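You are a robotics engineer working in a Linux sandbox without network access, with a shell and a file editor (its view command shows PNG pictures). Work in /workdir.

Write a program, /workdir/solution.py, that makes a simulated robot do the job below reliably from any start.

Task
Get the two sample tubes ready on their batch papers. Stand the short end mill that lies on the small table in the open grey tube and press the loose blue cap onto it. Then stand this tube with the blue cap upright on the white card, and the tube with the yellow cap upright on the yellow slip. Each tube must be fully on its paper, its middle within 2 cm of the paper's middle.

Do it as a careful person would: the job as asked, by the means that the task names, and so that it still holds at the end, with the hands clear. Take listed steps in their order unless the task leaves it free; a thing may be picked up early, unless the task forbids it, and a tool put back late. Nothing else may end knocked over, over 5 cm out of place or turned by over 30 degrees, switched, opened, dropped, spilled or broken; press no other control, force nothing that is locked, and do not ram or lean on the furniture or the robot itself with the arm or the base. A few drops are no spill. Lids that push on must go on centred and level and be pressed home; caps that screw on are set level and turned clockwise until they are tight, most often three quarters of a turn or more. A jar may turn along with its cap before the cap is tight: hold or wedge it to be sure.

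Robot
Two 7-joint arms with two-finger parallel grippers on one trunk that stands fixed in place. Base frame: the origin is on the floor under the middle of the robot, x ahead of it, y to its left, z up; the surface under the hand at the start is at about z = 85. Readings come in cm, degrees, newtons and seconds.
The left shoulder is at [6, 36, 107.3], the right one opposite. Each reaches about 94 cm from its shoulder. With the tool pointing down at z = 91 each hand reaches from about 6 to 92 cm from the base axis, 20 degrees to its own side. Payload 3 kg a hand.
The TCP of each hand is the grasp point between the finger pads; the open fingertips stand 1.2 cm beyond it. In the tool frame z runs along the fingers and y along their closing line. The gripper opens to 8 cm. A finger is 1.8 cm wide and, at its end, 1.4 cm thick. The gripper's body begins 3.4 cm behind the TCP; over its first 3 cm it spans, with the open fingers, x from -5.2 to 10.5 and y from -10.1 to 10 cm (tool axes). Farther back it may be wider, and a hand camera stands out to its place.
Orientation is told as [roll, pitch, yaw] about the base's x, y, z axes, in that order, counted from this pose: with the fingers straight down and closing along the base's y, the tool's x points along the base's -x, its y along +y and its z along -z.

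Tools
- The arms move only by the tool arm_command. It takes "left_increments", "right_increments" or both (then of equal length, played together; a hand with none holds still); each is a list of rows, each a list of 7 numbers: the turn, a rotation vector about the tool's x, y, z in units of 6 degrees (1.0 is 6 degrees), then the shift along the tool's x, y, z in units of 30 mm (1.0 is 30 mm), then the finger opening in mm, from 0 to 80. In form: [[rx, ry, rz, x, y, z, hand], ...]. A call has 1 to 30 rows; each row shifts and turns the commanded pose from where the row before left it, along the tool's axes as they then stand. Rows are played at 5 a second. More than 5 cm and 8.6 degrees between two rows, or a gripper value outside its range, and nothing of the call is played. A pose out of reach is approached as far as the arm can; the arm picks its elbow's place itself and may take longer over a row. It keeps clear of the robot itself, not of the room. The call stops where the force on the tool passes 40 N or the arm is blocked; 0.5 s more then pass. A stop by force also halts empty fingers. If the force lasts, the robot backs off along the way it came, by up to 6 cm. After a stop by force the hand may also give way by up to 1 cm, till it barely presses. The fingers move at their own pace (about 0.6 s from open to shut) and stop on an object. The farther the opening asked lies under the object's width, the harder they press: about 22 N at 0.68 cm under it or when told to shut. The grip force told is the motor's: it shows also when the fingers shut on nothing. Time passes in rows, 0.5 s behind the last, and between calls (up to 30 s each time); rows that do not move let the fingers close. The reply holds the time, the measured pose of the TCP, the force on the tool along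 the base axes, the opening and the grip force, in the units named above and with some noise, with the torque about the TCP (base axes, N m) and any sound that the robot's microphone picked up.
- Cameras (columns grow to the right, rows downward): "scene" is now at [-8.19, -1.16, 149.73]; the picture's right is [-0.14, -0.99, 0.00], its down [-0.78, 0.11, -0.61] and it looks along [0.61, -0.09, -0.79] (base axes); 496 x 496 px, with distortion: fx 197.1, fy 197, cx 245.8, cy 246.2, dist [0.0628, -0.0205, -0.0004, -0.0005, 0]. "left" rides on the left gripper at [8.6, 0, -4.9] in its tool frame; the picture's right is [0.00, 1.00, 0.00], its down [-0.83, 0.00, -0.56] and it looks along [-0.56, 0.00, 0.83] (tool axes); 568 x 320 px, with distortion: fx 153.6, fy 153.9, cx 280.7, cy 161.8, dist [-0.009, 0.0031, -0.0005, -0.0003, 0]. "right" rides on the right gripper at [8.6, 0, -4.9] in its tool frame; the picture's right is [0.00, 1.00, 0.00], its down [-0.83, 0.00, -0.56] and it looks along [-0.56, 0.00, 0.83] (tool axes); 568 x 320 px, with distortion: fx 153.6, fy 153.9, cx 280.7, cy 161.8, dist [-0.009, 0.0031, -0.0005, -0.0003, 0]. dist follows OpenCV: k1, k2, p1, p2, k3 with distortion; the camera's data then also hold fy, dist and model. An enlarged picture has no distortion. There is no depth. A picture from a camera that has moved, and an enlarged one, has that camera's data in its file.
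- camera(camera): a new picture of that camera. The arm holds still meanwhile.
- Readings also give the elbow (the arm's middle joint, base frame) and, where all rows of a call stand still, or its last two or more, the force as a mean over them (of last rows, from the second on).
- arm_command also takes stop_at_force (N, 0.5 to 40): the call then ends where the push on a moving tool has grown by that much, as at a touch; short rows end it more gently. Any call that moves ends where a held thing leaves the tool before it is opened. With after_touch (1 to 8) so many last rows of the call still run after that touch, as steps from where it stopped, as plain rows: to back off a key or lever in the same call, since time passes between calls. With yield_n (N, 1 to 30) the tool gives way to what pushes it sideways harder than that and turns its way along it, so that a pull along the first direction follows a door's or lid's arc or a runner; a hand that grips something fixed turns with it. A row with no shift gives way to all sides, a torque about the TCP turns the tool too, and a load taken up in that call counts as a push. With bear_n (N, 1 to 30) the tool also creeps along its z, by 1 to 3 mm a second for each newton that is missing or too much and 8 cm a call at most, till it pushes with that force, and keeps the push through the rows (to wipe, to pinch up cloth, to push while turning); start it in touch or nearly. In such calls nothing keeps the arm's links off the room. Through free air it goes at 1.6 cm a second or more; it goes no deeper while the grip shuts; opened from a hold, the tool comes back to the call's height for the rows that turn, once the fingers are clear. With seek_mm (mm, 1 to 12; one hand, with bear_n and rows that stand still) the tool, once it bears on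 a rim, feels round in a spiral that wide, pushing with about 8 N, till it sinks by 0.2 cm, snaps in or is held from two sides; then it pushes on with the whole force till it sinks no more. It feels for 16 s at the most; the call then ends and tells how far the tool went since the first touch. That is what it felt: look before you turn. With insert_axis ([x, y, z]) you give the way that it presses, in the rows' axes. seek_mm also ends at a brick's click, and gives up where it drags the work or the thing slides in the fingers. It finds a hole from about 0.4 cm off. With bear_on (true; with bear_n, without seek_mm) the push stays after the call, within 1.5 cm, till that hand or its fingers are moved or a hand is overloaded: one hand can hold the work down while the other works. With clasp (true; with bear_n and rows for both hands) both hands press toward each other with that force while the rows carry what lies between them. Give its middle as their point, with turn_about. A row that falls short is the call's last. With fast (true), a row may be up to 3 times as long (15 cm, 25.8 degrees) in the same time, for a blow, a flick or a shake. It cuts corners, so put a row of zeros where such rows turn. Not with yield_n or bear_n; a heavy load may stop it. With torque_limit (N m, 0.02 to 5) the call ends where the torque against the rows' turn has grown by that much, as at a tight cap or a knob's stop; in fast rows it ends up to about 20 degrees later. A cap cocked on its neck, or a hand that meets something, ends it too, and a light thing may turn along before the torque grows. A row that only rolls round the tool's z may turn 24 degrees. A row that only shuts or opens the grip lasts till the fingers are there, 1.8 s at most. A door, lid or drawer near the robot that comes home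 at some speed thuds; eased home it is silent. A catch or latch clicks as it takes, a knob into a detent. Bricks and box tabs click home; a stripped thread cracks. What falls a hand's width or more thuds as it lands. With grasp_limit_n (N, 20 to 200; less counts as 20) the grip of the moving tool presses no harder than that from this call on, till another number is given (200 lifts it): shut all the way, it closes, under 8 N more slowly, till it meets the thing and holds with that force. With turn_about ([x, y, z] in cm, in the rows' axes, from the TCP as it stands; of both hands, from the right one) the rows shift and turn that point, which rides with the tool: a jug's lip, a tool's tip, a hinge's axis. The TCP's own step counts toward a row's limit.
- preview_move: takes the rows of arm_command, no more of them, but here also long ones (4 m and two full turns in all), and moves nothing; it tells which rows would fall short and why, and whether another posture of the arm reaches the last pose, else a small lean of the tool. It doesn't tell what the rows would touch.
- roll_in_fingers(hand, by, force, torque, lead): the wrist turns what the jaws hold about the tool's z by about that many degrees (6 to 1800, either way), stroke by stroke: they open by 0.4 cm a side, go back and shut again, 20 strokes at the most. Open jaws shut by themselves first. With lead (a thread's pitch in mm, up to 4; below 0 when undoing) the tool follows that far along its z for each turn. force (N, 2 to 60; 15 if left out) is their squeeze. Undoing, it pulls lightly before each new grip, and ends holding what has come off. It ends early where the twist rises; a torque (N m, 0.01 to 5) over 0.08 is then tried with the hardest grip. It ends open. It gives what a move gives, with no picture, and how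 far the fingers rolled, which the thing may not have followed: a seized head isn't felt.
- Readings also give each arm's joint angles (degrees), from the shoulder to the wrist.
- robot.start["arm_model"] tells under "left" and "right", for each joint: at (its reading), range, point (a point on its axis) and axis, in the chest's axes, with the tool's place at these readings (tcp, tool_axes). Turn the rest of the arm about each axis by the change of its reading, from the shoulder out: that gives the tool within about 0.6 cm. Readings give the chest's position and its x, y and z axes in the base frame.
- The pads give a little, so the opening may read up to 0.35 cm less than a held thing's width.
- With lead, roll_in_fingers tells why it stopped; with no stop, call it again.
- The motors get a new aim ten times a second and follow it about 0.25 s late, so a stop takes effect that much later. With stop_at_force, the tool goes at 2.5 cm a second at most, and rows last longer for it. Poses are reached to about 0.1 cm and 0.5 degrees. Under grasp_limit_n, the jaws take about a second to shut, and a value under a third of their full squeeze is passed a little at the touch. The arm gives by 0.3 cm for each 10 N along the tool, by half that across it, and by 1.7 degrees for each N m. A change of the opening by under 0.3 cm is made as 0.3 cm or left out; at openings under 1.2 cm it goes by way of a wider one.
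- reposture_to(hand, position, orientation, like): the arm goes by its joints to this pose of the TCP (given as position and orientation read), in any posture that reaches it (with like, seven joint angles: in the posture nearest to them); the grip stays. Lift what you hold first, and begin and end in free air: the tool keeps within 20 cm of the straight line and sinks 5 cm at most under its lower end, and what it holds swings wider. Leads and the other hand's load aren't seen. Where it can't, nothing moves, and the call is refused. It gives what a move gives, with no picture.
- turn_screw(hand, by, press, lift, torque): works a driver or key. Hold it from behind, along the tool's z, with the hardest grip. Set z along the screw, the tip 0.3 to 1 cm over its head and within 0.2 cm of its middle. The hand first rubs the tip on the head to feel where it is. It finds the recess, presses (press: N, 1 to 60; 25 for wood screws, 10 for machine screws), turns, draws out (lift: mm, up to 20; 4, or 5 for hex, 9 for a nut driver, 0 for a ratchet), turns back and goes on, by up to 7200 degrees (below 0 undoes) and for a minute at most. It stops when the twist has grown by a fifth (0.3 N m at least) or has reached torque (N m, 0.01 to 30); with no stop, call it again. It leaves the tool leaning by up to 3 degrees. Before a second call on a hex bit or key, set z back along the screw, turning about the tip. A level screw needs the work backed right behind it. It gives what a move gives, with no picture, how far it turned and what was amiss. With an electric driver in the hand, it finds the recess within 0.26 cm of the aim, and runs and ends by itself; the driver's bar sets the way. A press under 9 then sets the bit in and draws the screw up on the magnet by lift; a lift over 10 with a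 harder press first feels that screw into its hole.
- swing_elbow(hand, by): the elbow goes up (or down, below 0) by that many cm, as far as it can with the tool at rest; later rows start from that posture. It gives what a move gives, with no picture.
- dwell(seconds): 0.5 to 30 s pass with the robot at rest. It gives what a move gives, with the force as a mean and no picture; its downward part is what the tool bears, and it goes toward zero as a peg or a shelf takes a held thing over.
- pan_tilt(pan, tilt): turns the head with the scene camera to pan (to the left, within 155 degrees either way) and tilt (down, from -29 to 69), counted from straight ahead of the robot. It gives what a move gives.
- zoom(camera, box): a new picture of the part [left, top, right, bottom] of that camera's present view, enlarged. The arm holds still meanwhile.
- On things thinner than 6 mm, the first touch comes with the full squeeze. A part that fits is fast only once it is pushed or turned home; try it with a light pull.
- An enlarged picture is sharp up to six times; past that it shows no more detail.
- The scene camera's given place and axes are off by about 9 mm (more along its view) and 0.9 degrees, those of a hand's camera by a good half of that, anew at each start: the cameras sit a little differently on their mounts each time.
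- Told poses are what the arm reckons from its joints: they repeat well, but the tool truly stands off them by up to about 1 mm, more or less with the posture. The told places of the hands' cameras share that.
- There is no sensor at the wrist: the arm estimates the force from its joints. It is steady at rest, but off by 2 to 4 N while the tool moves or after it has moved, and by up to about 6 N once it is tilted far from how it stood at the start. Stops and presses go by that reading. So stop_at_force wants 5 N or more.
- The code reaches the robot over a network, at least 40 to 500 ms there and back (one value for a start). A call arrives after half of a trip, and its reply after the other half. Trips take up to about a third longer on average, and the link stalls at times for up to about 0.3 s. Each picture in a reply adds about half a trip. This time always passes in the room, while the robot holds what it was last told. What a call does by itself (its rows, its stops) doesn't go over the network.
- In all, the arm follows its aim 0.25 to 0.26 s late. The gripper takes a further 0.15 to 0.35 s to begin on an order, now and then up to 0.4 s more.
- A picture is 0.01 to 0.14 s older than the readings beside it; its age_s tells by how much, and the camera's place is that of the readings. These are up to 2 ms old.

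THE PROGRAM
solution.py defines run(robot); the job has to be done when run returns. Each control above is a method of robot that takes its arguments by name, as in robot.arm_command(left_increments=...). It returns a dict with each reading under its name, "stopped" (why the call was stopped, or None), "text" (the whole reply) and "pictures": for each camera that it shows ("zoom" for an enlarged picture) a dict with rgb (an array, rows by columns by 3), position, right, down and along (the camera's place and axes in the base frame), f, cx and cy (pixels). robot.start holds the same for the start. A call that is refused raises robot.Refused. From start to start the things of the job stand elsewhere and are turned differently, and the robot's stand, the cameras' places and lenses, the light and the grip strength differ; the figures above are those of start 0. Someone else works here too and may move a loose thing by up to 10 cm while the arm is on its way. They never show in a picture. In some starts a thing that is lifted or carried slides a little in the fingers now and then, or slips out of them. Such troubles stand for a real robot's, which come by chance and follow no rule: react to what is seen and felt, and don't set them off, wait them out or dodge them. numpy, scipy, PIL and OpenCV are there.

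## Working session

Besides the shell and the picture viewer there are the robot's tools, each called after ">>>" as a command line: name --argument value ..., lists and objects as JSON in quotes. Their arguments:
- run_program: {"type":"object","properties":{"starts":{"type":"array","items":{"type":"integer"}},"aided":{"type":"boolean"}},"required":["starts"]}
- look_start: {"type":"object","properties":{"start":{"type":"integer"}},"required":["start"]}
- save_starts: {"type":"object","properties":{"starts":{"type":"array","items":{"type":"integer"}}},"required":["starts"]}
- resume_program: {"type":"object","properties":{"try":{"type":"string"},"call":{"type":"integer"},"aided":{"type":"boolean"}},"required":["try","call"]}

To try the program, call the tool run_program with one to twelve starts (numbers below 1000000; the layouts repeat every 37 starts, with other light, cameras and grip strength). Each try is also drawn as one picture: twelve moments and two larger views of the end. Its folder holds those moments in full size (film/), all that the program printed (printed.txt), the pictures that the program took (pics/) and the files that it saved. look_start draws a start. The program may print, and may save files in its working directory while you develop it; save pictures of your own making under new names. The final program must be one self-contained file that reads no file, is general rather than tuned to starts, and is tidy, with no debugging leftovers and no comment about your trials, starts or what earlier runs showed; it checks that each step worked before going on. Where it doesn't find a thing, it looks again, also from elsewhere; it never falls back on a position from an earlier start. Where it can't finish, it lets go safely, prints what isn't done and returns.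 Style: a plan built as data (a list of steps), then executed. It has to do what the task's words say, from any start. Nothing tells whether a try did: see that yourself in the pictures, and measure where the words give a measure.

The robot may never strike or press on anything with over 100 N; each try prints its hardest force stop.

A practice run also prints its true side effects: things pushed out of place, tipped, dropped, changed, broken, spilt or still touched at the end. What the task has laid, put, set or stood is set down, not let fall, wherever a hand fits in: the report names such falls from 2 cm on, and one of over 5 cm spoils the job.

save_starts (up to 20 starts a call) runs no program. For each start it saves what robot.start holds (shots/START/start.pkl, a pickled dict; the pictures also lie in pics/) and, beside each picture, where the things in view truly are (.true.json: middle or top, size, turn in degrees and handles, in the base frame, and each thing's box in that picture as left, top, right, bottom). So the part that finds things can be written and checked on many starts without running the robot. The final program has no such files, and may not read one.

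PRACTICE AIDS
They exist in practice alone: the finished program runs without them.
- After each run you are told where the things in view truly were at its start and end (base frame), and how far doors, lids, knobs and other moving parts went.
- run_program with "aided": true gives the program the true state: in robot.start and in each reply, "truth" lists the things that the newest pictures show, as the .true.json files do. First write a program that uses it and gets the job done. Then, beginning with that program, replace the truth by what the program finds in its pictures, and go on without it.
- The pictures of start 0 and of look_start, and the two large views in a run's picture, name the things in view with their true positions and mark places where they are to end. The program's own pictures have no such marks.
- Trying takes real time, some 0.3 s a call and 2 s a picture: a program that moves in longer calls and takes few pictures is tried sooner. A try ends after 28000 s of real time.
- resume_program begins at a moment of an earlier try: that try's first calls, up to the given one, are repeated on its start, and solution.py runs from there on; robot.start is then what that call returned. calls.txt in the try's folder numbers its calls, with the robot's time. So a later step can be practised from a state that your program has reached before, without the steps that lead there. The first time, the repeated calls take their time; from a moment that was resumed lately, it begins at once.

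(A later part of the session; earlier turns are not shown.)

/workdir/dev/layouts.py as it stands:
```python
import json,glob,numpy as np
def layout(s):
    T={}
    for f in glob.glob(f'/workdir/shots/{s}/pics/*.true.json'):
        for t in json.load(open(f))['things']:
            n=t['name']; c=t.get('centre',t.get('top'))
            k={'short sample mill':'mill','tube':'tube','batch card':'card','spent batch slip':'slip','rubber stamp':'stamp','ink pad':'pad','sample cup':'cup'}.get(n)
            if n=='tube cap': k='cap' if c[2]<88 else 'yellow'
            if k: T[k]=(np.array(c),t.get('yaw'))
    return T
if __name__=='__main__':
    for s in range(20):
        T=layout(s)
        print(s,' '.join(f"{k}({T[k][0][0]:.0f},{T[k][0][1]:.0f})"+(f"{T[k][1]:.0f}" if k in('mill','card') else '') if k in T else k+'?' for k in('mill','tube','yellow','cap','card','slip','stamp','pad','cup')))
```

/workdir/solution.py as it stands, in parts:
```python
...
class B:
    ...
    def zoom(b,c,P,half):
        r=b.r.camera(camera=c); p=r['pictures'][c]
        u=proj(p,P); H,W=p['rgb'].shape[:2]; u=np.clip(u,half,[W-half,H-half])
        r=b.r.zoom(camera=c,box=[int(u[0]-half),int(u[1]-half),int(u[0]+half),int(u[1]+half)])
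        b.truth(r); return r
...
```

View /workdir/dev/m.png

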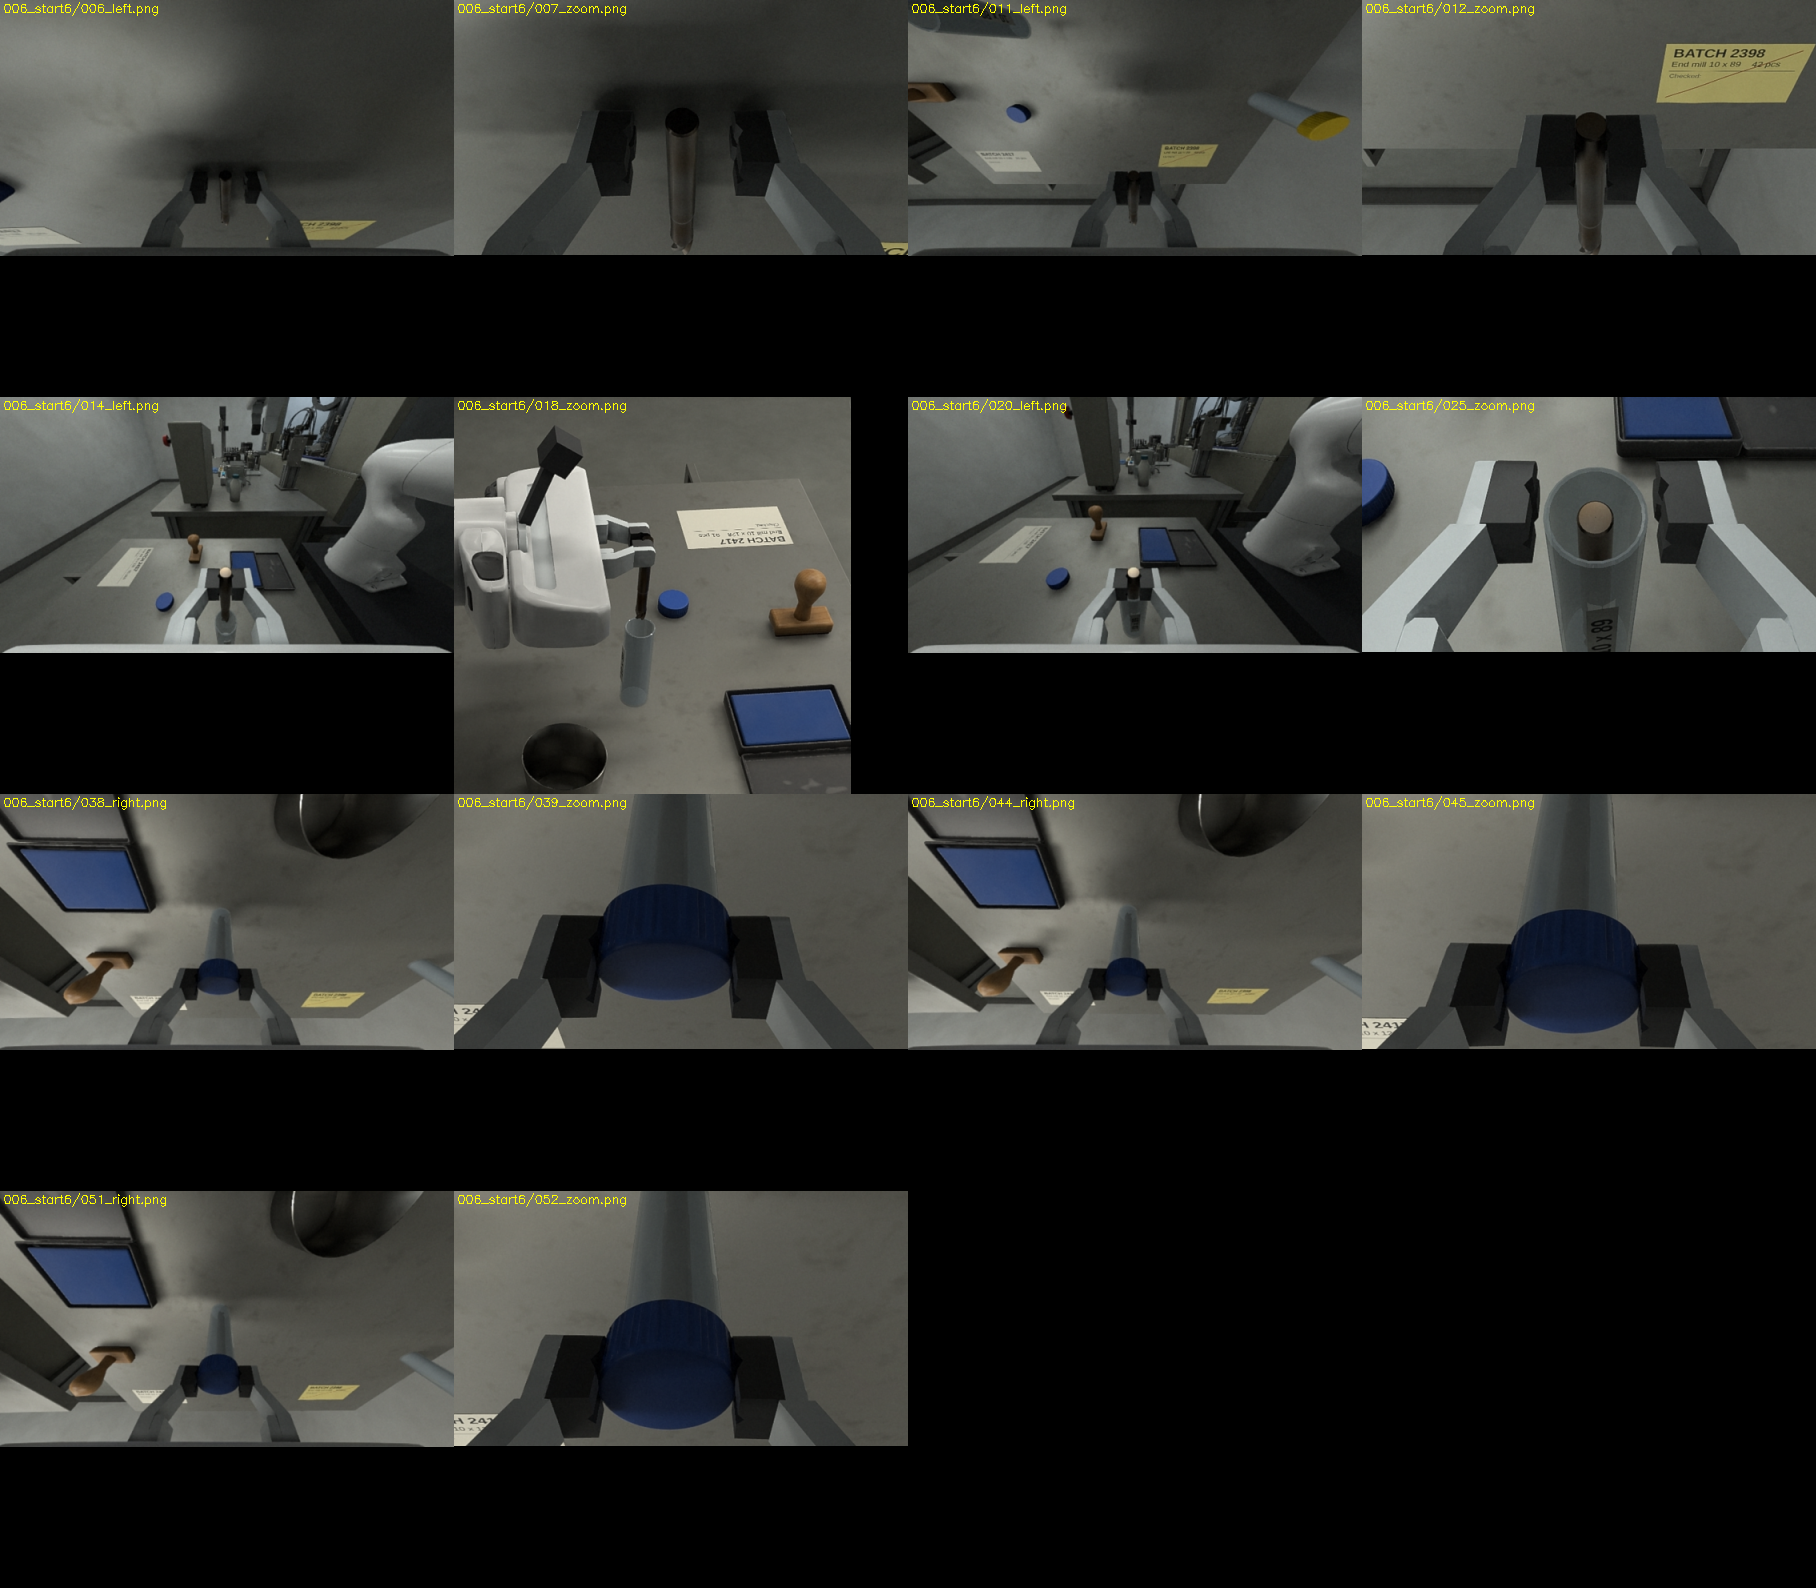

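```bash
cd /workdir; cat > src/a_base.py <<'E'
"""Put the end mill in the grey tube, cap it, and stand both tubes on their batch papers.

Lengths are in cm and angles in degrees, in the base frame. A pose, of a hand or of a
thing, is the array (x, y, z, yaw, pitch). At pitch 0 a hand points down and a thing
stands upright; a lying thing has pitch -90, and its yaw leads from its top to its foot.
"""
from dataclasses import dataclass
from functools import lru_cache, partial
from itertools import product
from typing import Callable

import cv2
import numpy as np
from scipy import ndimage
from scipy.optimize import least_squares
from scipy.spatial.transform import Rotation

TABLE = 85.0
TRAVEL = TABLE + 19.5
SIDE = {"left": 1, "right": -1}
OTHER = {"left": "right", "right": "left"}

TUBE_RADIUS, TUBE_HEIGHT = 1.4, 9.4
CAP_RADIUS, CAP_HEIGHT, CAP_ROOF = 1.625, 1.4, 0.3
MILL_RADIUS, MILL_LENGTH = 0.5, 8.9
PAPER_LENGTH, PAPER_WIDTH = 12.7, 7.6
RIM = TABLE + TUBE_HEIGHT
CAP_ON_TUBE = TUBE_HEIGHT / 2 + CAP_ROOF - CAP_HEIGHT / 2
FINGERTIP = 1.2


class Setback(Exception):
    """A move or a check went wrong; the step is taken up again after a new look."""


# ---------------------------------------------------------------- geometry

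def pose_of(x, y, z, yaw=0.0, pitch=0.0):
    return np.array([x, y, z, yaw, pitch], float)


def shifted(pose, x=0.0, y=0.0, z=0.0, yaw=0.0, pitch=0.0):
    return pose + pose_of(x, y, z, yaw, pitch)


def at_height(pose, z):
    return shifted(pose, z=z - pose[2])


def axes(pose):
    """The pose's x, y and z axes, as columns."""
    yaw, pitch = np.radians(pose[3:])
    cy, sy, cp, sp = np.cos(yaw), np.sin(yaw), np.cos(pitch), np.sin(pitch)
    return np.array([[-cy * cp, -sy, -cy * sp], [-sy * cp, cy, -sy * sp], [sp, 0.0, -cp]])


def placed(points, pose):
    return points @ axes(pose).T + pose[:3]


def apart(a, b):
    """The level distance between two places."""
    return float(np.hypot(a[0] - b[0], a[1] - b[1]))


def wrapped(angle):
    return (angle + 180.0) % 360.0 - 180.0


def lies(pose):
    return abs(pose[4]) > 45


@dataclass
class Hold:
    """How a thing sits in a hand: its middle in the tool frame, and its pitch against the tool."""
    offset: np.ndarray
    pitch: float

    @classmethod
    def between(cls, tool, thing):
        return cls(axes(tool).T @ (thing[:3] - tool[:3]), thing[4] - tool[4])

    def thing(self, tool):
        return pose_of(*placed(self.offset, tool), tool[3], tool[4] + self.pitch)

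    def tool(self, thing, yaw):
        turned = pose_of(0, 0, 0, yaw, thing[4] - self.pitch)
        return shifted(turned, *(thing[:3] - axes(turned) @ self.offset))


E
cat > src/b_arms.py <<'E'
# ---------------------------------------------------------------- arms

def tool_frame(reply, hand):
    turn = Rotation.from_euler("xyz", reply[f"{hand}_orientation"], degrees=True)
    return np.array(reply[f"{hand}_position"], float), turn.as_matrix() @ np.diag([-1.0, 1.0, -1.0])


class Arms:
    """Leads the hands through poses and keeps track of where they were sent."""

    def __init__(self, robot):
        self.robot = robot
        self.reply = robot.start
        self.opening = dict.fromkeys(SIDE, 8.0)
        self.pose, self.frame = {}, {}
        for hand in SIDE:
            self._start_from_reading(hand)

    def measured(self, hand):
        position, turn = tool_frame(self.reply, hand)
        middle = -55.0 * SIDE[hand]
        yaw = middle + wrapped(np.degrees(np.arctan2(-turn[0, 1], turn[1, 1])) - middle)
        return pose_of(*position, yaw, np.degrees(np.arctan2(turn[2, 0], -turn[2, 2])))

    def width(self, hand):
        return self.reply[f"{hand}_width"]

    def push(self, hand):
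        return self.reply[f"{hand}_contact_force"][2]

    def _start_from_reading(self, hand):
        self.pose[hand], self.frame[hand] = self.measured(hand), tool_frame(self.reply, hand)

    def _rows(self, hand, path, step, turn_step):
        rows, last = [], self.pose[hand]
        position, turn = self.frame[hand]
        for goal in path:
            change = goal - last
            count = np.ceil(max(np.linalg.norm(change[:3]) / step, np.linalg.norm(change[3:]) / turn_step))
            for part in np.arange(1, count + 1) / max(count, 1):
                pose = last + part * change
                spin = np.degrees(Rotation.from_matrix(turn.T @ axes(pose)).as_rotvec())
                shift = turn.T @ (pose[:3] - position)
                rows.append([*(spin / 6).tolist(), *(shift / 3).tolist(), 10 * self.opening[hand]])
                position, turn = pose[:3], axes(pose)
            last = goal
        return rows

    def _play(self, paths, step, turn_step=6.5, rest=1, **limits):
        """Plays the paths together and tells whether the robot stopped on the way."""
        rows = {hand: self._rows(hand, path, step, turn_step) for hand, path in paths.items()}
        count = max(map(len, rows.values())) + rest
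        for hand, own in rows.items():
            own += [[0.0] * 6 + [10 * self.opening[hand]]] * (count - len(own))
        for first in range(0, count, 30):
            batch = {f"{hand}_increments": own[first:first + 30] for hand, own in rows.items()}
            self.reply = self.robot.arm_command(**batch, **limits)
            if self.reply["stopped"] or "out of reach" in self.reply["text"]:
                for hand in paths:
                    self._start_from_reading(hand)
                return True
        for hand, path in paths.items():
            self.pose[hand], self.frame[hand] = path[-1], (path[-1][:3], axes(path[-1]))
        return False

    def move_both(self, paths, step=4.0):
        if self._play(paths, step):
            raise Setback(self.reply["stopped"] or "a hand fell short of its aim")

    def move(self, hand, *path, step=3.0):
        self.move_both({hand: path}, step)

    def feel(self, hand, goal, force=7.0, step=0.5):
        """Goes slowly to the goal and tells whether something was met before it."""
        return self._play({hand: [goal]}, step, stop_at_force=force)

    def grip(self, hand, opening):
        self.opening[hand] = opening
        self._play({hand: [self.pose[hand]]}, 1.0, rest=3)

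    def route(self, hand, goal):
        """The path to the goal that passes over everything on the table."""
        here = self.pose[hand]
        if np.allclose(here, goal, atol=0.3):
            return [goal]
        return [at_height(here, max(here[2], TRAVEL)), at_height(goal, max(goal[2], TRAVEL)), goal]

    def travel(self, goals):
        self.move_both({hand: self.route(hand, goal) for hand, goal in goals.items()})

    def can_follow(self, hand, path):
        rows = self._rows(hand, path, 40.0, 45.0)[:30]
        try:
            return "fall short" not in self.robot.preview_move(**{f"{hand}_increments": rows})["text"]
        except self.robot.Refused:
            return False


E
cat > src/d_plan.py <<'E'
# ---------------------------------------------------------------- choosing grasps, paths and spots

LIFT = 2.5
LEAST_GAP = 1.2
LOW_GRIP = TABLE + FINGERTIP + 0.15
TUBE_GRIP = 2.65
RESTING = {hand: pose_of(36, 36 * side, TABLE + 33) for hand, side in SIDE.items()}


@dataclass
class Way:
    """One way to take a thing with one hand and bring it somewhere."""
    cost: float
    hand: str
    hold: Hold
    grasp: np.ndarray
    release: np.ndarray


def block(x, y, z, spacing):
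    spans = [np.linspace(low, high, int((high - low) / spacing) + 2) for low, high in (x, y, z)]
    return np.stack(np.meshgrid(*spans), -1).reshape(-1, 3)


@lru_cache
def hand_points(opening):
    """Points that fill the fingers, the gripper's body, its camera and the wrist."""
    finger = block((-1, 1), (opening / 2, opening / 2 + 2.4), (-3.4, FINGERTIP), 1.6)
    return np.vstack([finger, finger * [1, -1, 1],
                      block((-5.2, 3.5), (-10.2, 10.2), (-10.5, -3.4), 2.2),
                      block((3.5, 10.5), (-2.5, 2.5), (-8.0, -3.4), 2.4),
                      block((-6.5, 6.5), (-12.0, 12.0), (-32.0, -10.5), 3.3)])


def posts(things, without=()):
    """Whatever rises from the table, as upright cylinders (x, y, radius, top)."""
    found = []
    for name, pose in things.items():
        if name in without or name in ("card", "slip"):
            continue
        if name == "pad":
            middles, radius, height = placed(block((-4, 4), (-2.3, 2.3), (0, 0), 4.7), pose), 4.0, 1.6
        elif name in ("cup", "stamp"):
            middles, radius, height = [pose], 3.8, 6.0 if name == "cup" else 7.8
        elif name == "cap":
            middles, radius, height = [pose], 1.8, 2 * (pose[2] - TABLE)
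        else:
            radius = MILL_RADIUS + 0.3 if name == "mill" else CAP_RADIUS
            middles = placed(np.outer(np.linspace(-4, 4, 5) if lies(pose) else [0], [0, 0, 1]), pose)
            height = 2 * radius if lies(pose) else TUBE_HEIGHT + CAP_ROOF
        found += [(x, y, radius, TABLE + height) for x, y, *_ in middles]
    return np.array(found or [(0, 0, 0, 0)], float)


def gaps(points, obstacles, shifts=((0.0, 0.0),)):
    """For each level shift of the points, how clear they are of the obstacles."""
    low = points[points[:, 2] < obstacles[:, 3].max() + 2]
    moved = low[None, :, None, :2] + np.asarray(shifts)[:, None, None]
    beside = np.linalg.norm(moved - obstacles[:, :2], axis=-1) - obstacles[:, 2]
    above = 2 * (low[:, None, 2] - obstacles[:, 3])
    return np.maximum(beside, above).min(axis=(1, 2), initial=4.0)


def bearing(hand, place):
    return np.degrees(np.arctan2(place[1] - 36 * SIDE[hand], place[0] - 6))


def strain(hand, pose):
    """How near the pose is to the limits of the arm; infinite beyond them."""
    along = axes(pose)[:, 2]
    wrist = pose[:3] - 20.7 * along
    reach = wrist - [6, 36 * SIDE[hand], 107.3]
    span = np.hypot(reach @ along, np.linalg.norm(np.cross(reach, along)) - 8.8)
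    twist = SIDE[hand] * (pose[3] - bearing(hand, wrist))
    within = -195 < twist < (135 if lies(pose) else 100) and -225 <= SIDE[hand] * pose[3] <= 120
    if not (within and 26 < span < 70 and abs(wrist[1]) < 50):
        return np.inf
    return max(0, span - 60) / 5 + max(0, 35 - span) / 5 + abs(twist + 30) / 200


def awkwardness(hand, pose, opening, obstacles):
    """The cost of having the hand at a pose; infinite where it can't be or would touch something."""
    cost = strain(hand, pose)
    if np.isinf(cost):
        return cost
    gap = gaps(placed(hand_points(opening), pose), obstacles)[0]
    return cost + 4 / gap - 1 if gap >= LEAST_GAP else np.inf


def best_first(ways):
    return sorted((way for way in ways if np.isfinite(way.cost)), key=lambda way: way.cost)


def end_for_end(pose):
    return shifted(pose, yaw=180)


def raising_ways(lying, goal, hold, opening, around_start, around_goal):
    """Ways to take a lying thing by its top and bring it upright, with the hand on its side."""
    for hand, side in SIDE.items():
        for turns in (-360, 0, 360):
            grasp = hold.tool(lying, wrapped(lying[3]) + turns)
            cost = awkwardness(hand, grasp, opening, around_start)
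            for swing in (60, 75, 90, 105, 120) if np.isfinite(cost) else ():
                release = hold.tool(goal, side * swing)
                total = cost + awkwardness(hand, release, opening, around_goal) + abs(swing - 85) / 50
                yield Way(total, hand, hold, grasp, release)


def fill_ways(things):
    """The mill goes in shank first, unless its fluted end is out of the hands' reach."""
    hold = Hold(np.array([0.5 - MILL_LENGTH / 2, 0, LOW_GRIP - TABLE - MILL_RADIUS]), -90.0)
    goal = pose_of(*things["tube"][:2], RIM + 1.6 - MILL_LENGTH / 2)
    obstacles = posts(things, ["mill"]), posts(things, ["mill", "tube"])
    return best_first(raising_ways(things["mill"], goal, hold, 3.0, *obstacles))


def cap_ways(things):
    hold = Hold(np.array([0, 0, LOW_GRIP - TABLE - CAP_HEIGHT / 2]), 0.0)
    goal = shifted(things["tube"], z=CAP_ON_TUBE)
    around_cap, around_tube = posts(things, ["cap"]), posts(things, ["cap", "tube"])
    ways = []
    for hand, side in SIDE.items():
        yaws = side * np.arange(-180.0, 91.0, 15.0)
        ends = [[(awkwardness(hand, hold.tool(pose, yaw), 5.0, obstacles), yaw) for yaw in yaws]
                for pose, obstacles in ((things["cap"], around_cap), (goal, around_tube))]
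        press_cost, press_yaw = min(ends[1])
        ways += [Way(cost + press_cost, hand, hold, hold.tool(things["cap"], yaw), hold.tool(goal, press_yaw))
                 for cost, yaw in ends[0]]
    return best_first(ways)


def carry_ways(things, name, spot):
    tube, goal, obstacles = things[name], pose_of(*spot[:2], TABLE + TUBE_HEIGHT / 2), posts(things, [name])
    ways = []
    for (hand, side), lean in product(SIDE.items(), (0, -20, 20, -35)):
        hold = Hold.between(pose_of(0, 0, TUBE_GRIP, 0, lean), pose_of(0, 0, 0))
        for yaw in side * np.arange(-180.0, 91.0, 15.0):
            grasp, release = hold.tool(tube, yaw), hold.tool(goal, yaw)
            if np.isfinite(strain(hand, shifted(grasp, z=7)) + strain(hand, shifted(release, z=7))):
                cost = awkwardness(hand, grasp, 5.0, obstacles) + awkwardness(hand, release, 5.0, obstacles)
                ways.append(Way(cost + abs(lean) / 12, hand, hold, grasp, release))
    return best_first(ways)


def table_grid(things):
    """Places that lie between the things, and so on the table."""
    hull = cv2.convexHull(np.float32([pose[:2] for pose in things.values()]))
    places = product(np.arange(20.0, 95.0, 3.0), np.arange(-45.0, 46.0, 3.0))
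    return np.array([place for place in places if cv2.pointPolygonTest(hull, place, False) > 0])


def free_spots(things, name, towards):
    """Bare places for a tube, off the papers, the nearest to its way towards a place first."""
    grid, obstacles = table_grid(things), posts(things, [name])
    room = (np.linalg.norm(grid[:, None] - obstacles[:, :2], axis=-1) - obstacles[:, 2]).min(axis=1)
    for paper in ("card", "slip"):
        local = np.abs((grid - things[paper][:2]) @ axes(things[paper])[:2, :2])
        room = np.minimum(room, 1.5 + (local - [PAPER_LENGTH / 2, PAPER_WIDTH / 2]).max(axis=1))
    return sorted(grid[room > 5.5], key=lambda spot: apart(spot, things[name]) + 1.2 * apart(spot, towards))


def standing_at(things, name, spot):
    return {**things, name: pose_of(*spot[:2], TABLE + TUBE_HEIGHT / 2)}


def low_path(things, name, hold, start, end):
    """A path at the start's height that takes a held tube round the other things, or else over them."""
    load = placed(block((-1.3, 1.3), (-1.3, 1.3), (-4.7, 4.7), 2.0), hold.thing(start))
    points, obstacles = np.vstack([placed(hand_points(2.8), start), load]), posts(things, [name])
    least = min(3.0, gaps(points, obstacles, [(0, 0), (end - start)[:2]]).min() - 0.2)
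    detours = sorted(table_grid(things), key=lambda place: apart(start, place) + apart(place, end))
    for place in [(start + end)[:2] / 2, *detours]:
        via = pose_of(*place, *start[2:])
        track = np.vstack([np.linspace(start, via, 20), np.linspace(via, end, 20)])
        if gaps(points, obstacles, (track - start)[:, :2]).min() >= least:
            return [via, end]
    return [at_height(start, TRAVEL), at_height(end, TRAVEL), end]


def workable(things):
    """Whether the hands have room for what is still to be put in and on the grey tube."""
    return all(ways(things) for name, ways in (("mill", fill_ways), ("cap", cap_ways)) if name in things)


def room_making_move(things):
    """Which tube to set aside, and where, so that the hands get room."""
    middle = np.mean([things["card"][:2], things["slip"][:2], things["cap"][:2]], axis=0)
    for name, towards in (("tube", middle), ("yellow", things["slip"])):
        if name == "yellow" and not workable({key: things[key] for key in things if key != name}):
            break
        for spot in free_spots(things, name, towards):
            if workable(standing_at(things, name, spot)) and carry_ways(things, name, spot):
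                return name, spot
    busy = [things[name] for name in ("mill", "cap", "tube") if name in things]
    spots = sorted(free_spots(things, "yellow", things["slip"]),
                   key=lambda spot: -min(20, *(apart(spot, pose) for pose in busy)))
    for spot in spots:
        if apart(spot, things["yellow"]) > 5 and carry_ways(things, "yellow", spot):
            return "yellow", spot
    raise Setback("there is no room for the hands")


def next_stop(things, name, goal):
    """The goal itself, or else a place from where the tube can be taken on to it."""
    if carry_ways(things, name, goal):
        return goal
    for spot in free_spots(things, name, goal):
        if carry_ways(things, name, spot) and carry_ways(standing_at(things, name, spot), name, goal):
            return spot
    raise Setback(f"no hand can bring the {name} to its paper")


E
cat > dev/t5.py <<'E'
import sys,time; sys.path.insert(0,'dev')
from layouts import layout
exec(open('src/a_base.py').read()+open('src/d_plan.py').read())
np.set_printoptions(precision=0,suppress=True,linewidth=200)
def things_of(s):
    T=layout(s); th={}
    for k,(c,yaw) in T.items():
        th[k]=pose_of(*c)
    flip=T['mill'][1]<0
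    th['mill'][3:]=(0 if flip else 180),-90
    for k in('tube','yellow'): th[k][2]=89.7
    for k in('card','slip'): th[k][3]=90
    return th
if __name__=='__main__':
  for s in range(20):
    th=things_of(s); t=time.time(); out=[]
    for i in range(4):
        if workable(th): break
        n,spot=room_making_move(th); w=carry_ways(th,n,spot)[0]; out.append(f'{n}{th[n][:2]}->{spot} {w.hand[0]}{w.grasp[3:]}'); th=standing_at(th,n,spot)
    w=fill_ways(th)[0]; out.append(f'fill {w.hand[0]} {w.grasp[3]:.0f} {w.release[3]:.0f} c{w.cost:.1f}'); del th['mill']
    w=cap_ways(th)[0]; out.append(f'cap {w.hand[0]} {w.grasp[3]:.0f} {w.release[3]:.0f} c{w.cost:.1f}'); del th['cap']
    for n,p in(('tube','card'),('yellow','slip')):
        while apart(th[n],th[p])>1:
            spot=next_stop(th,n,th[p]); w=carry_ways(th,n,spot)[0]
            path=low_path(th,n,w.hold,shifted(w.grasp,z=LIFT),shifted(w.release,z=LIFT))
            out.append(f'{n} {w.hand[0]}{w.grasp[3:]} c{w.cost:.1f} {len(path)}'); th=standing_at(th,n,spot)
    print(s,f'{time.time()-t:.1f}s',' | '.join(out))
E
python3 dev/t5.py
```

```text
0 0.3s tube[58. 12.]->[65. -6.] r[60.  0.] | fill l -180 90 c3.3 | cap r 30 60 c0.6 | tube r[45.  0.] c0.1 2 | yellow l[-45.   0.] c1.2 2
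1 0.3s tube[ 58. -18.]->[ 62. -18.] r[45.  0.] | fill l -180 90 c1.7 | cap r 30 45 c0.5 | tube r[45.  0.] c0.1 2 | yellow l[-60.   0.] c1.1 2
2 0.4s yellow[53. -0.]->[65. -6.] r[60.  0.] | tube[37. -5.]->[50. -6.] l[-45.   0.] | fill l -180 90 c3.4 | cap r 120 60 c1.6 | tube r[45.  0.] c0.2 2 | yellow l[-60.   0.] c0.9 2
3 0.3s tube[62. 15.]->[47.  6.] l[-60.   0.] | fill r 0 -90 c3.2 | cap r 90 75 c0.8 | tube r[75.  0.] c0.4 2 | yellow r[45.  0.] c0.5 2
4 0.2s fill r 0 -75 c1.3 | cap r 75 90 c0.4 | tube r[90.  0.] c0.3 2 | yellow r[45.  0.] c0.5 2
5 0.3s fill l -180 90 c1.7 | cap r 30 105 c0.7 | tube r[75.  0.] c2.0 2 | yellow l[-60.   0.] c0.8 2
6 0.1s fill r 180 -120 c6.6 | cap r 30 60 c0.6 | tube r[45.  0.] c0.9 2 | yellow l[-45.   0.] c0.9 2
7 0.2s tube[72.  3.]->[71. -6.] r[ 45. -20.] | fill l -180 90 c4.1 | cap r 30 60 c1.3 | tube r[45.  0.] c1.6 2 | yellow l[-45.   0.] c1.0 2
8 0.3s tube[ 61. -13.]->[62. -9.] r[60.  0.] | fill l -180 90 c1.4 | cap r 30 60 c0.7 | tube r[45.  0.] c0.1 2 | yellow l[-45.   0.] c0.2 2
9 0.3s tube[45. -4.]->[47.  6.] r[75.  0.] | fill r 0 -90 c3.2 | cap r 90 75 c0.8 | tube r[75.  0.] c0.4 2 | yellow r[45.  0.] c1.2 2
10 0.2s tube[80. -3.]->[68. -6.] r[ 45. -20.] | fill l -180 75 c4.1 | cap r 30 60 c0.7 | tube r[45.  0.] c0.1 2 | yellow l[-45.   0.] c0.1 2
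11 0.2s tube[ 81. -13.]->[68. -6.] r[ 45. -20.] | fill l -180 90 c3.4 | cap r 30 60 c0.7 | tube r[45.  0.] c0.1 2 | yellow l[-60.   0.] c0.2 2
12 0.3s tube[76.  0.]->[68. -6.] r[ 45. -20.] | fill r 180 -75 c2.0 | cap r 30 60 c0.7 | tube r[45.  0.] c0.2 2 | yellow l[-45.   0.] c0.0 2
13 0.5s yellow[55.  0.]->[ 65. -15.] r[60.  0.] | yellow[ 65. -15.]->[41. -6.] r[30.  0.] | tube[ 36. -19.]->[ 62. -18.] r[75.  0.] | fill l -180 90 c1.7 | cap r 30 45 c0.5 | tube r[45.  0.] c0.1 2 | yellow l[-30.   0.] c0.4 2
14 0.3s tube[60. -6.]->[65. -6.] r[60.  0.] | fill l -180 90 c3.7 | cap r 30 60 c0.8 | tube r[45.  0.] c0.1 2 | yellow l[-45.   0.] c0.7 2
15 0.3s tube[58. -7.]->[ 62. -12.] r[60.  0.] | fill l -180 75 c2.3 | cap r 30 60 c0.6 | tube r[45.  0.] c0.1 2 | yellow l[-60.   0.] c0.1 2
16 0.3s tube[ 56. -14.]->[47.  6.] r[45.  0.] | fill r 0 -90 c3.2 | cap r 90 75 c0.8 | tube r[75.  0.] c0.4 2 | yellow r[60.  0.] c0.5 2
17 0.3s tube[ 49. -20.]->[ 62. -18.] r[45.  0.] | fill r 180 -60 c3.7 | cap r 30 45 c0.5 | tube r[45.  0.] c0.1 2 | yellow l[-60.   0.] c0.0 2
18 0.1s fill r 180 -90 c1.6 | cap r 30 45 c1.4 | tube r[45.  0.] c0.8 2 | yellow l[-60.  20.] c3.1 2
19 0.2s fill r 180 -60 c3.1 | cap r 30 45 c1.5 | tube r[30.  0.] c0.1 2 | yellow l[-15.   0.] c0.8 2
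```

```bash
cd /workdir; cat > src/c_vision.py <<'E'
# ---------------------------------------------------------------- pictures

class View:
    """An enlarged picture, with the place and axes that the robot tells for its camera."""

    def __init__(self, camera, picture, carrier, mounts):
        self.camera, self.carrier, self.mounts = camera, carrier, mounts
        self.rgb = picture["rgb"]
        self.position = np.array(picture["position"], float)
        self.axes = np.column_stack([picture[key] for key in ("right", "down", "along")])
        self.focal, self.middle = picture["f"], np.array([picture["cx"], picture["cy"]])

    def frame(self):
        """The camera's place and axes, corrected by what is known of its mount."""
        error = self.mounts[self.camera]
        turn = cv2.Rodrigues(self.carrier @ np.radians(error[3:]))[0]
        return self.position + self.carrier @ error[:3], turn @ self.axes

    def project(self, points):
        position, turn = self.frame()
        local = (points - position) @ turn
        return self.middle + self.focal * local[..., :2] / np.maximum(local[..., 2:], 0.1)


class Eyes:
    """Takes enlarged pictures of given places."""

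    def __init__(self, robot):
        self.robot = robot
        self.mounts = {camera: np.zeros(6) for camera in ("scene", *SIDE)}
        self.wide = {hand: robot.start["pictures"][hand] for hand in SIDE}
        robot.pan_tilt(pan=0, tilt=45)
        self.wide["scene"] = robot.camera(camera="scene")["pictures"]["scene"]

    def view(self, camera, points, reply):
        """A picture that just holds the points; the reply tells where the hands are."""
        if camera in SIDE:
            (now, turn), (then, first_turn) = tool_frame(reply, camera), tool_frame(self.robot.start, camera)
            points = (points - now) @ turn @ first_turn.T + then
        wide = View(camera, self.wide[camera], np.eye(3), {camera: np.zeros(6)})
        pixels, size = wide.project(points), np.array(wide.rgb.shape[1::-1]) - 1
        low, high = np.clip(pixels.min(axis=0), 0, size), np.clip(pixels.max(axis=0), 0, size)
        span = size * np.clip(((high - low) / size).max(), 1 / 6, 1)
        low = np.clip((low + high - span) / 2, 0, size - span)
        reply = self.robot.zoom(camera=camera, box=[int(value) for value in (*low, *(low + span))])
        carrier = tool_frame(reply, camera)[1] if camera in SIDE else np.eye(3)
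        return View(camera, reply["pictures"]["zoom"], carrier, self.mounts)


def extent(name, pose, margin):
    half = {"card": (6.4, 3.8, 0), "slip": (6.4, 3.8, 0), "cap": (1.6, 1.6, 0.7), "mill": (0.5, 0.5, 4.5)}
    half = np.add(half.get(name, (1.6, 1.6, 5.0)), margin)
    return placed(np.array(list(product((-1, 1), repeat=3))) * half, pose)


E
cat > src/e_job.py <<'E'
# ---------------------------------------------------------------- the work

GRIP_WIDTH = {"mill": (0.6, 1.15), "cap": (2.85, 3.45), "tube": (2.4, 3.35), "yellow": (2.4, 3.35)}


class Job:
    """What is known of the table, and the skills that change it."""

    def __init__(self, robot):
        self.arms, self.eyes = Arms(robot), Eyes(robot)
        self.things = {}
        self.filled = self.capped = self.calibrated = False
        self.way_back = None

    # ---- looking

    def view(self, camera, points):
        return self.eyes.view(camera, points, self.arms.reply)

    def table_views(self, attempt):
        papers = [self.things[name][1] for name in ("card", "slip") if name in self.things]
        middle = np.clip(np.mean(papers), -8, 8) if len(papers) == 2 else 0.0
        x, out, turn = ((55, 28, 90), (45, 24, 60), (64, 24, 120))[attempt % 3]
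        self.arms.travel({hand: pose_of(x, middle + side * out, TABLE + 32, -side * turn) for hand, side in SIDE.items()})
        views = []
        for hand, side in SIDE.items():
            half = np.array(list(product((25, 88), (middle - 6 * side, middle + 38 * side), (TABLE, RIM))))
            ahead = placed(np.array([[1.0, -13.0, 6.5], [1.0, 13.0, 6.5], [10.5, 0.0, 4.0]]), self.arms.pose[hand])
            views += [self.view(hand, ahead), self.view("scene", half)]
        return views

    def survey(self, attempt=0):
        views = self.table_views(attempt)
        self.things = find_things(views, self.filled, self.capped)
        if not self.calibrated:
            self.calibrate(views)
            self.things = find_things(views, self.filled, self.capped)

    def calibrate(self, views):
        """Each hand looks at a paper from several sides, which tells how the cameras sit."""
        papers = dict(zip(SIDE, sorted(("card", "slip"), key=lambda name: -self.things[name][1])))
        for twist, height in ((-150, 20), (-60, 14), (30, 20)):
            self.arms.travel({hand: pose_of(*self.things[name][:2], TABLE + height, SIDE[hand] * twist)
                              for hand, name in papers.items()})
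            views = views + [self.view(hand, extent(name, self.things[name], 1.5)) for hand, name in papers.items()]
        fit_mounts(views, self.things)
        self.calibrated = True

    def examine(self, hand, name, earlier=()):
        """Measures where a thing is from close by; returns the views that were used."""
        views = [*earlier, self.view(hand, extent(name, self.things[name], 1.2))]
        self.things[name] = fit_thing(name, self.things[name], views, self.capped)
        return views

    def examine_from_two_sides(self, hand, name, pose):
        turn = 90 * SIDE[hand] * (-1 if SIDE[hand] * pose[3] > -30 else 1)
        self.arms.move(hand, *self.arms.route(hand, shifted(pose, yaw=turn)))
        views = self.examine(hand, name)
        self.arms.move(hand, pose)
        self.examine(hand, name, views)

    def check_hold(self, hand, name, hold):
        """Makes sure that the thing is still in the fingers; returns how it sits there now."""
        least, most = GRIP_WIDTH[name]
        if not least < self.arms.width(hand) < most:
            raise Setback(f"the {name} is not in the fingers")
        tool = self.arms.measured(hand)
        view = self.view(hand, extent(name, hold.thing(tool), 1.0))
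        return Hold.between(tool, fit_held(name, hold.thing(tool), tool, view, self.capped))

    # ---- taking and letting go

    def choose(self, ways):
        """The first of the ways that its arm can follow, with the other arm out of the way."""
        for way in ways[:12]:
            self.arms.travel({OTHER[way.hand]: RESTING[OTHER[way.hand]]})
            above = [at_height(way.grasp, TRAVEL), *self.transfer(way.hand, at_height(way.release, TRAVEL))]
            if self.arms.can_follow(way.hand, [*self.arms.route(way.hand, way.grasp), *above, way.release]):
                return way
        raise Setback("no arm can reach")

    @staticmethod
    def transfer(hand, goal):
        """The hand turns while it still points down, and tips onto its side only at the goal."""
        if not lies(goal):
            return [goal]
        return [pose_of(*goal[:3], SIDE[hand] * min(SIDE[hand] * goal[3], 50)), goal]

    def take(self, way, name, opening):
        hand, arms = way.hand, self.arms
        above = at_height(way.grasp, RIM + 4.5)
        if name == "cap":
            self.examine_from_two_sides(hand, name, above)
        else:
            arms.travel({hand: above})
            self.examine(hand, name)
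        for settle in (1.0, 0.0):
            thing = self.things[name]
            yaw = way.grasp[3] + (wrapped(thing[3] - way.grasp[3]) if lies(thing) else 0)
            grasp = way.hold.tool(thing, yaw)
            arms.opening[hand] = opening
            if settle:
                arms.move(hand, at_height(grasp, above[2]))
            if arms.feel(hand, shifted(grasp, z=settle)):
                raise Setback(f"the fingers met something on their way to the {name}")
            if settle:
                self.examine(hand, name)
        arms.grip(hand, 0.0)
        self.way_back = hand, [grasp]
        hold = Hold(way.hold.offset * [1, 0, 1], way.hold.pitch)
        self.bring(hand, shifted(grasp, z=LIFT), step=1.0)
        return self.check_hold(hand, name, hold)

    def bring(self, hand, *path, step=2.5):
        self.arms.move(hand, *path, step=step)
        self.way_back[1].extend(path)

    def let_go(self, hand, opening):
        self.arms.grip(hand, opening)
        self.way_back = None

    def withdraw(self, hand):
        here = self.arms.pose[hand]
        if here[2] < TRAVEL:
            self.arms.move(hand, at_height(here, TRAVEL), step=2.0)
        if lies(here):
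            self.arms.move(hand, self.transfer(hand, at_height(here, TRAVEL + 2))[0])
        self.arms.opening[hand] = 8.0

    def stand_back(self):
        """Puts down what is held where it was taken, and lifts the hands clear."""
        if self.way_back:
            hand, (grasp, *path) = self.way_back
            if self.arms.width(hand) > 0.5:
                self.arms.move(hand, *reversed(path), shifted(grasp, z=LIFT), step=2.5)
                self.arms.feel(hand, grasp, step=0.3)
            self.let_go(hand, self.arms.width(hand) + 2.2)
        for hand in SIDE:
            self.withdraw(hand)

    # ---- the steps

    def carry(self, name, spot, paper=None):
        """Takes a standing tube to a spot, low over the table, and sets it down there."""
        way = self.choose(carry_ways(self.things, name, spot))
        hand, arms = way.hand, self.arms
        hold = self.take(way, name, 5.0)
        goal = pose_of(*spot[:2], TABLE + TUBE_HEIGHT / 2)
        start = hold.tool(shifted(self.things[name], z=LIFT), way.grasp[3])
        end = hold.tool(shifted(goal, z=LIFT), way.grasp[3])
        self.bring(hand, start, *low_path(self.things, name, hold, start, end))
        hold = self.check_hold(hand, name, hold)
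        if paper:
            self.examine(hand, paper)
            goal[:2] = self.things[paper][:2]
        self.bring(hand, hold.tool(shifted(goal, z=1.0), end[3]), step=1.0)
        if not arms.feel(hand, hold.tool(shifted(goal, z=-0.8), end[3]), force=6.0, step=0.25):
            raise Setback(f"the {name} did not meet the table")
        self.let_go(hand, 5.0)
        self.things[name] = goal
        self.withdraw(hand)

    def make_room(self):
        self.carry(*room_making_move(self.things))

    def fill(self):
        if not workable(self.things):
            return self.make_room()
        way = self.choose(fill_ways(self.things))
        hand, arms = way.hand, self.arms
        hold = self.take(way, "mill", 3.0)
        turned, tipped = self.transfer(hand, at_height(way.release, TRAVEL))
        self.bring(hand, at_height(arms.pose[hand], TRAVEL), turned)
        self.examine(hand, "tube")
        self.bring(hand, tipped)
        hold = self.check_hold(hand, "mill", hold)
        self.view("scene", extent("tube", shifted(self.things["tube"], z=4), 5))
        lowered = pose_of(*self.things["tube"][:2], RIM + 1.6 - MILL_LENGTH / 2)
        self.bring(hand, hold.tool(at_height(lowered, RIM + 0.8 + MILL_LENGTH / 2), tipped[3]), step=1.0)
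        if arms.feel(hand, hold.tool(lowered, tipped[3])):
            raise Setback("the mill did not go into the tube")
        self.let_go(hand, 3.0)
        self.filled = mill_in_tube(self.view(hand, extent("cap", shifted(self.things["tube"], z=4), 1.0)), self.things["tube"])
        self.withdraw(hand)

    def close_tube(self):
        if not workable(self.things):
            return self.make_room()
        way = self.choose(cap_ways(self.things))
        hand, arms, yaw = way.hand, self.arms, way.release[3]
        hold = self.take(way, "cap", 5.0)
        self.bring(hand, at_height(arms.pose[hand], TRAVEL), at_height(way.release, TRAVEL))
        self.examine_from_two_sides(hand, "tube", shifted(way.release, z=4.5))
        hold = self.check_hold(hand, "cap", hold)
        seat = hold.tool(shifted(self.things["tube"], z=CAP_ON_TUBE), yaw)
        arms.move(hand, shifted(seat, z=1.8), step=1.0)
        self.examine(hand, "tube")
        for along in (0.0, 0.1, -0.1, 0.2, -0.2):
            aim = shifted(seat, *(along * axes(seat)[:, 0]))
            arms.move(hand, shifted(aim, z=1.5), step=0.5)
            if not arms.feel(hand, shifted(aim, z=0.35), force=5.0, step=0.12):
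                break
        else:
            raise Setback("the cap did not go over the rim")
        arms.feel(hand, shifted(aim, z=-1.2), force=24.0, step=0.15)
        self.capped = "snap" in arms.reply["text"]
        self.let_go(hand, 5.0)
        self.withdraw(hand)

    def deliver(self, name, paper):
        stop = next_stop(self.things, name, self.things[paper])
        self.carry(name, stop, paper if apart(stop, self.things[paper]) < 1 else None)

    def is_filled(self):
        return self.filled

    def is_capped(self):
        return self.capped

    def stands_on(self, name, paper):
        return not lies(self.things[name]) and apart(self.things[name], self.things[paper]) < 1.3


# ---------------------------------------------------------------- the plan

@dataclass
class Step:
    aim: str
    is_done: Callable
    advance: Callable


def build_plan(job):
    return [
        Step("stand the end mill in the grey tube", job.is_filled, job.fill),
        Step("press the blue cap onto the grey tube", job.is_capped, job.close_tube),
        Step("stand the blue-capped tube on the white card",
             partial(job.stands_on, "tube", "card"), partial(job.deliver, "tube", "card")),
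        Step("stand the yellow-capped tube on the yellow slip",
             partial(job.stands_on, "yellow", "slip"), partial(job.deliver, "yellow", "slip")),
    ]


def run(robot):
    job = Job(robot)
    plan = build_plan(job)
    pending, setbacks = plan, 0
    for _ in range(20):
        try:
            job.stand_back()
            job.survey()
            pending = [step for step in plan if not step.is_done()]
            if not pending or setbacks > 5:
                break
            pending[0].advance()
        except Setback as setback:
            setbacks += 1
            print(f"setback: {setback}")
    print("not done: " + "; ".join(step.aim for step in pending) if pending else "all steps done")
E
cat > dev/hooks.py <<'E'


# ================= development hooks
import pickle as _pickle, sys as _sys, traceback as _tb, time as _time
np.set_printoptions(precision=2, suppress=True, linewidth=220)
_LOG = open('log.txt', 'w')
_DATA = []
_STATE = {'truth': {}, 'n': 0, 't': 0}
def _log(*a):
    print(f"[{_STATE['n']:3d} {_STATE['t']:6.1f}]", *a, file=_LOG, flush=True)
def _note_truth(reply):
    items = reply.get('truth') or []
    T = _STATE['truth']
    caps = [t for t in items if t['name'] == 'tube cap']
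    tubes = [t for t in items if t['name'] == 'short tool tube']
    for t in items:
        k = {'short sample mill': 'mill', 'batch card': 'card', 'spent batch slip': 'slip', 'rubber stamp': 'stamp', 'ink pad': 'pad', 'sample cup': 'cup', 'tube': 'floor'}.get(t['name'])
        if k: T[k] = t
    if 'cap' not in T and len(caps) == 2 and len(tubes) == 2:
        caps.sort(key=lambda t: t['centre'][2]); T['cap'], T['ycap'] = caps
        tubes.sort(key=lambda t: apart(t['centre'], T['ycap']['centre'])); T['yellow'], T['tube'] = tubes
    elif 'cap' in T:
        for t in tubes:
            k = 'tube' if any(i['name'] == 'tube' for i in items) and np.linalg.norm(np.subtract(t['centre'], T['floor']['top'])) < 4.5 else 'yellow'
            if k == 'yellow' and not any(i['name'] == 'tube' for i in items) and len(tubes) == 1 and apart(t['centre'], T['tube']['centre']) < apart(t['centre'], T['yellow']['centre']): k = 'tube'
            T[k] = t
        for t in caps:
            T['ycap' if np.linalg.norm(np.subtract(t['centre'], T['yellow']['centre'])) < 4.6 else 'cap'] = t
def _true(name):
    t = _STATE['truth'].get(name)
    return None if t is None else (np.array(t['centre']), t.get('yaw'), t.get('tilt'))
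class _Spy:
    def __init__(self, robot):
        self._r = robot; self.start = robot.start; self.Refused = robot.Refused
    def __getattr__(self, name):
        def call(**kw):
            reply = getattr(self._r, name)(**kw)
            _STATE['n'] += 1; _STATE['t'] = reply.get('t', _STATE['t']); _note_truth(reply)
            if name == 'arm_command':
                extra = [l[:130] for l in reply['text'].split('\n') if not l.startswith(('left_', 'right_', 't:', 'chest', 'head'))]
                for h in SIDE:
                    if h + '_increments' in kw:
                        _log('  ', _where(), h[0], np.array(reply[h + '_position']), np.round(reply[h + '_orientation']), 'F', reply[h + '_contact_force'], 'w', reply[h + '_width'], reply[h + '_grip_force'], extra or '')
            if name == 'preview_move' and 'short' in reply['text']: _log('PREVIEW', reply['text'][:200])
            if name == 'zoom':
                p = dict(reply['pictures']['zoom']); p['rgb'] = cv2.imencode('.png', p['rgb'])[1]
                _DATA.append(dict(n=_STATE['n'], name=_where(), camera=kw['camera'], pic=p, truth={k: _true(k) for k in _STATE['truth'] if k != 'floor'},
                                  state={k: v for k, v in reply.items() if k not in ('pictures', 'truth', 'text')}))
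            return reply
        return call
def _where():
    f = _sys._getframe(); out = []
    while f:
        if isinstance(f.f_locals.get('self'), Job) and f.f_code.co_name not in ('view', '<listcomp>', 'bring', 'wrapper'):
            out.append(f.f_code.co_name + (':' + f.f_locals['name'] if isinstance(f.f_locals.get('name'), str) and not out else ''))
        f = f.f_back
    return '/'.join(reversed(out))
_run = run
def run(robot):
    _note_truth(robot.start)
    try:
        _run(_Spy(robot))
    except Exception:
        print(_tb.format_exc()[-700:])
    finally:
        _pickle.dump(_DATA, open('data.pkl', 'wb'))
_print = print
def print(*a, **k):
    if 'file' not in k: _log('PRINT', *a)
    _print(*a, **k)
E
cat > dev/aided.py <<'E'

def _pose(name):
    c, yaw, tilt = _true(name)
    if name == 'mill' and tilt and 45 < tilt < 135: return pose_of(*c, yaw + 90, -90)
    if name in ('card', 'slip'): return pose_of(*c, yaw if yaw is not None else 90)
    return pose_of(*c)
def find_things(views, filled, capped):
    th = {k: _pose(k) for k in ('card', 'slip', 'stamp', 'pad', 'cup', 'tube', 'yellow', 'mill', 'cap')}
    if filled: del th['mill']
    if capped: del th['cap']
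    _log('SURVEY', {k: _true(k) for k in ('tube', 'yellow', 'mill', 'cap')})
    return th
def fit_mounts(views, things): pass
def fit_thing(name, pose, views, capped):
    p = _pose(name)
    if apart(p, pose) > 1.2: raise Setback(f'{name} moved {pose[:2]} -> {p[:2]}')
    return p
def fit_held(name, pose, tool, view, capped):
    c, yaw, tilt = _true(name)
    _log('HELD', name, 'off', axes(tool).T @ (c - pose[:3]), 'tilt', tilt)
    return pose_of(*c, *pose[3:]) if np.linalg.norm(c - pose[:3]) > 0.15 else pose
def mill_in_tube(view, tube):
    return apart(_true('mill')[0], tube) < 1
E
cat > dev/build.py <<'E'
import sys,glob
mode=sys.argv[1]
s=''.join(open(f).read() for f in sorted(glob.glob('/workdir/src/*.py')))
if mode!='final': s+=open('/workdir/dev/hooks.py').read()
if mode=='aided': s+=open('/workdir/dev/aided.py').read()
if mode=='dev': s+=open('/workdir/dev/watch.py').read()
open('/workdir/solution.py','w').write(s); compile(s,'solution.py','exec'); print(len(s.split('\n')),'lines')
E
python3 dev/build.py aided
```

```text
810 lines
```

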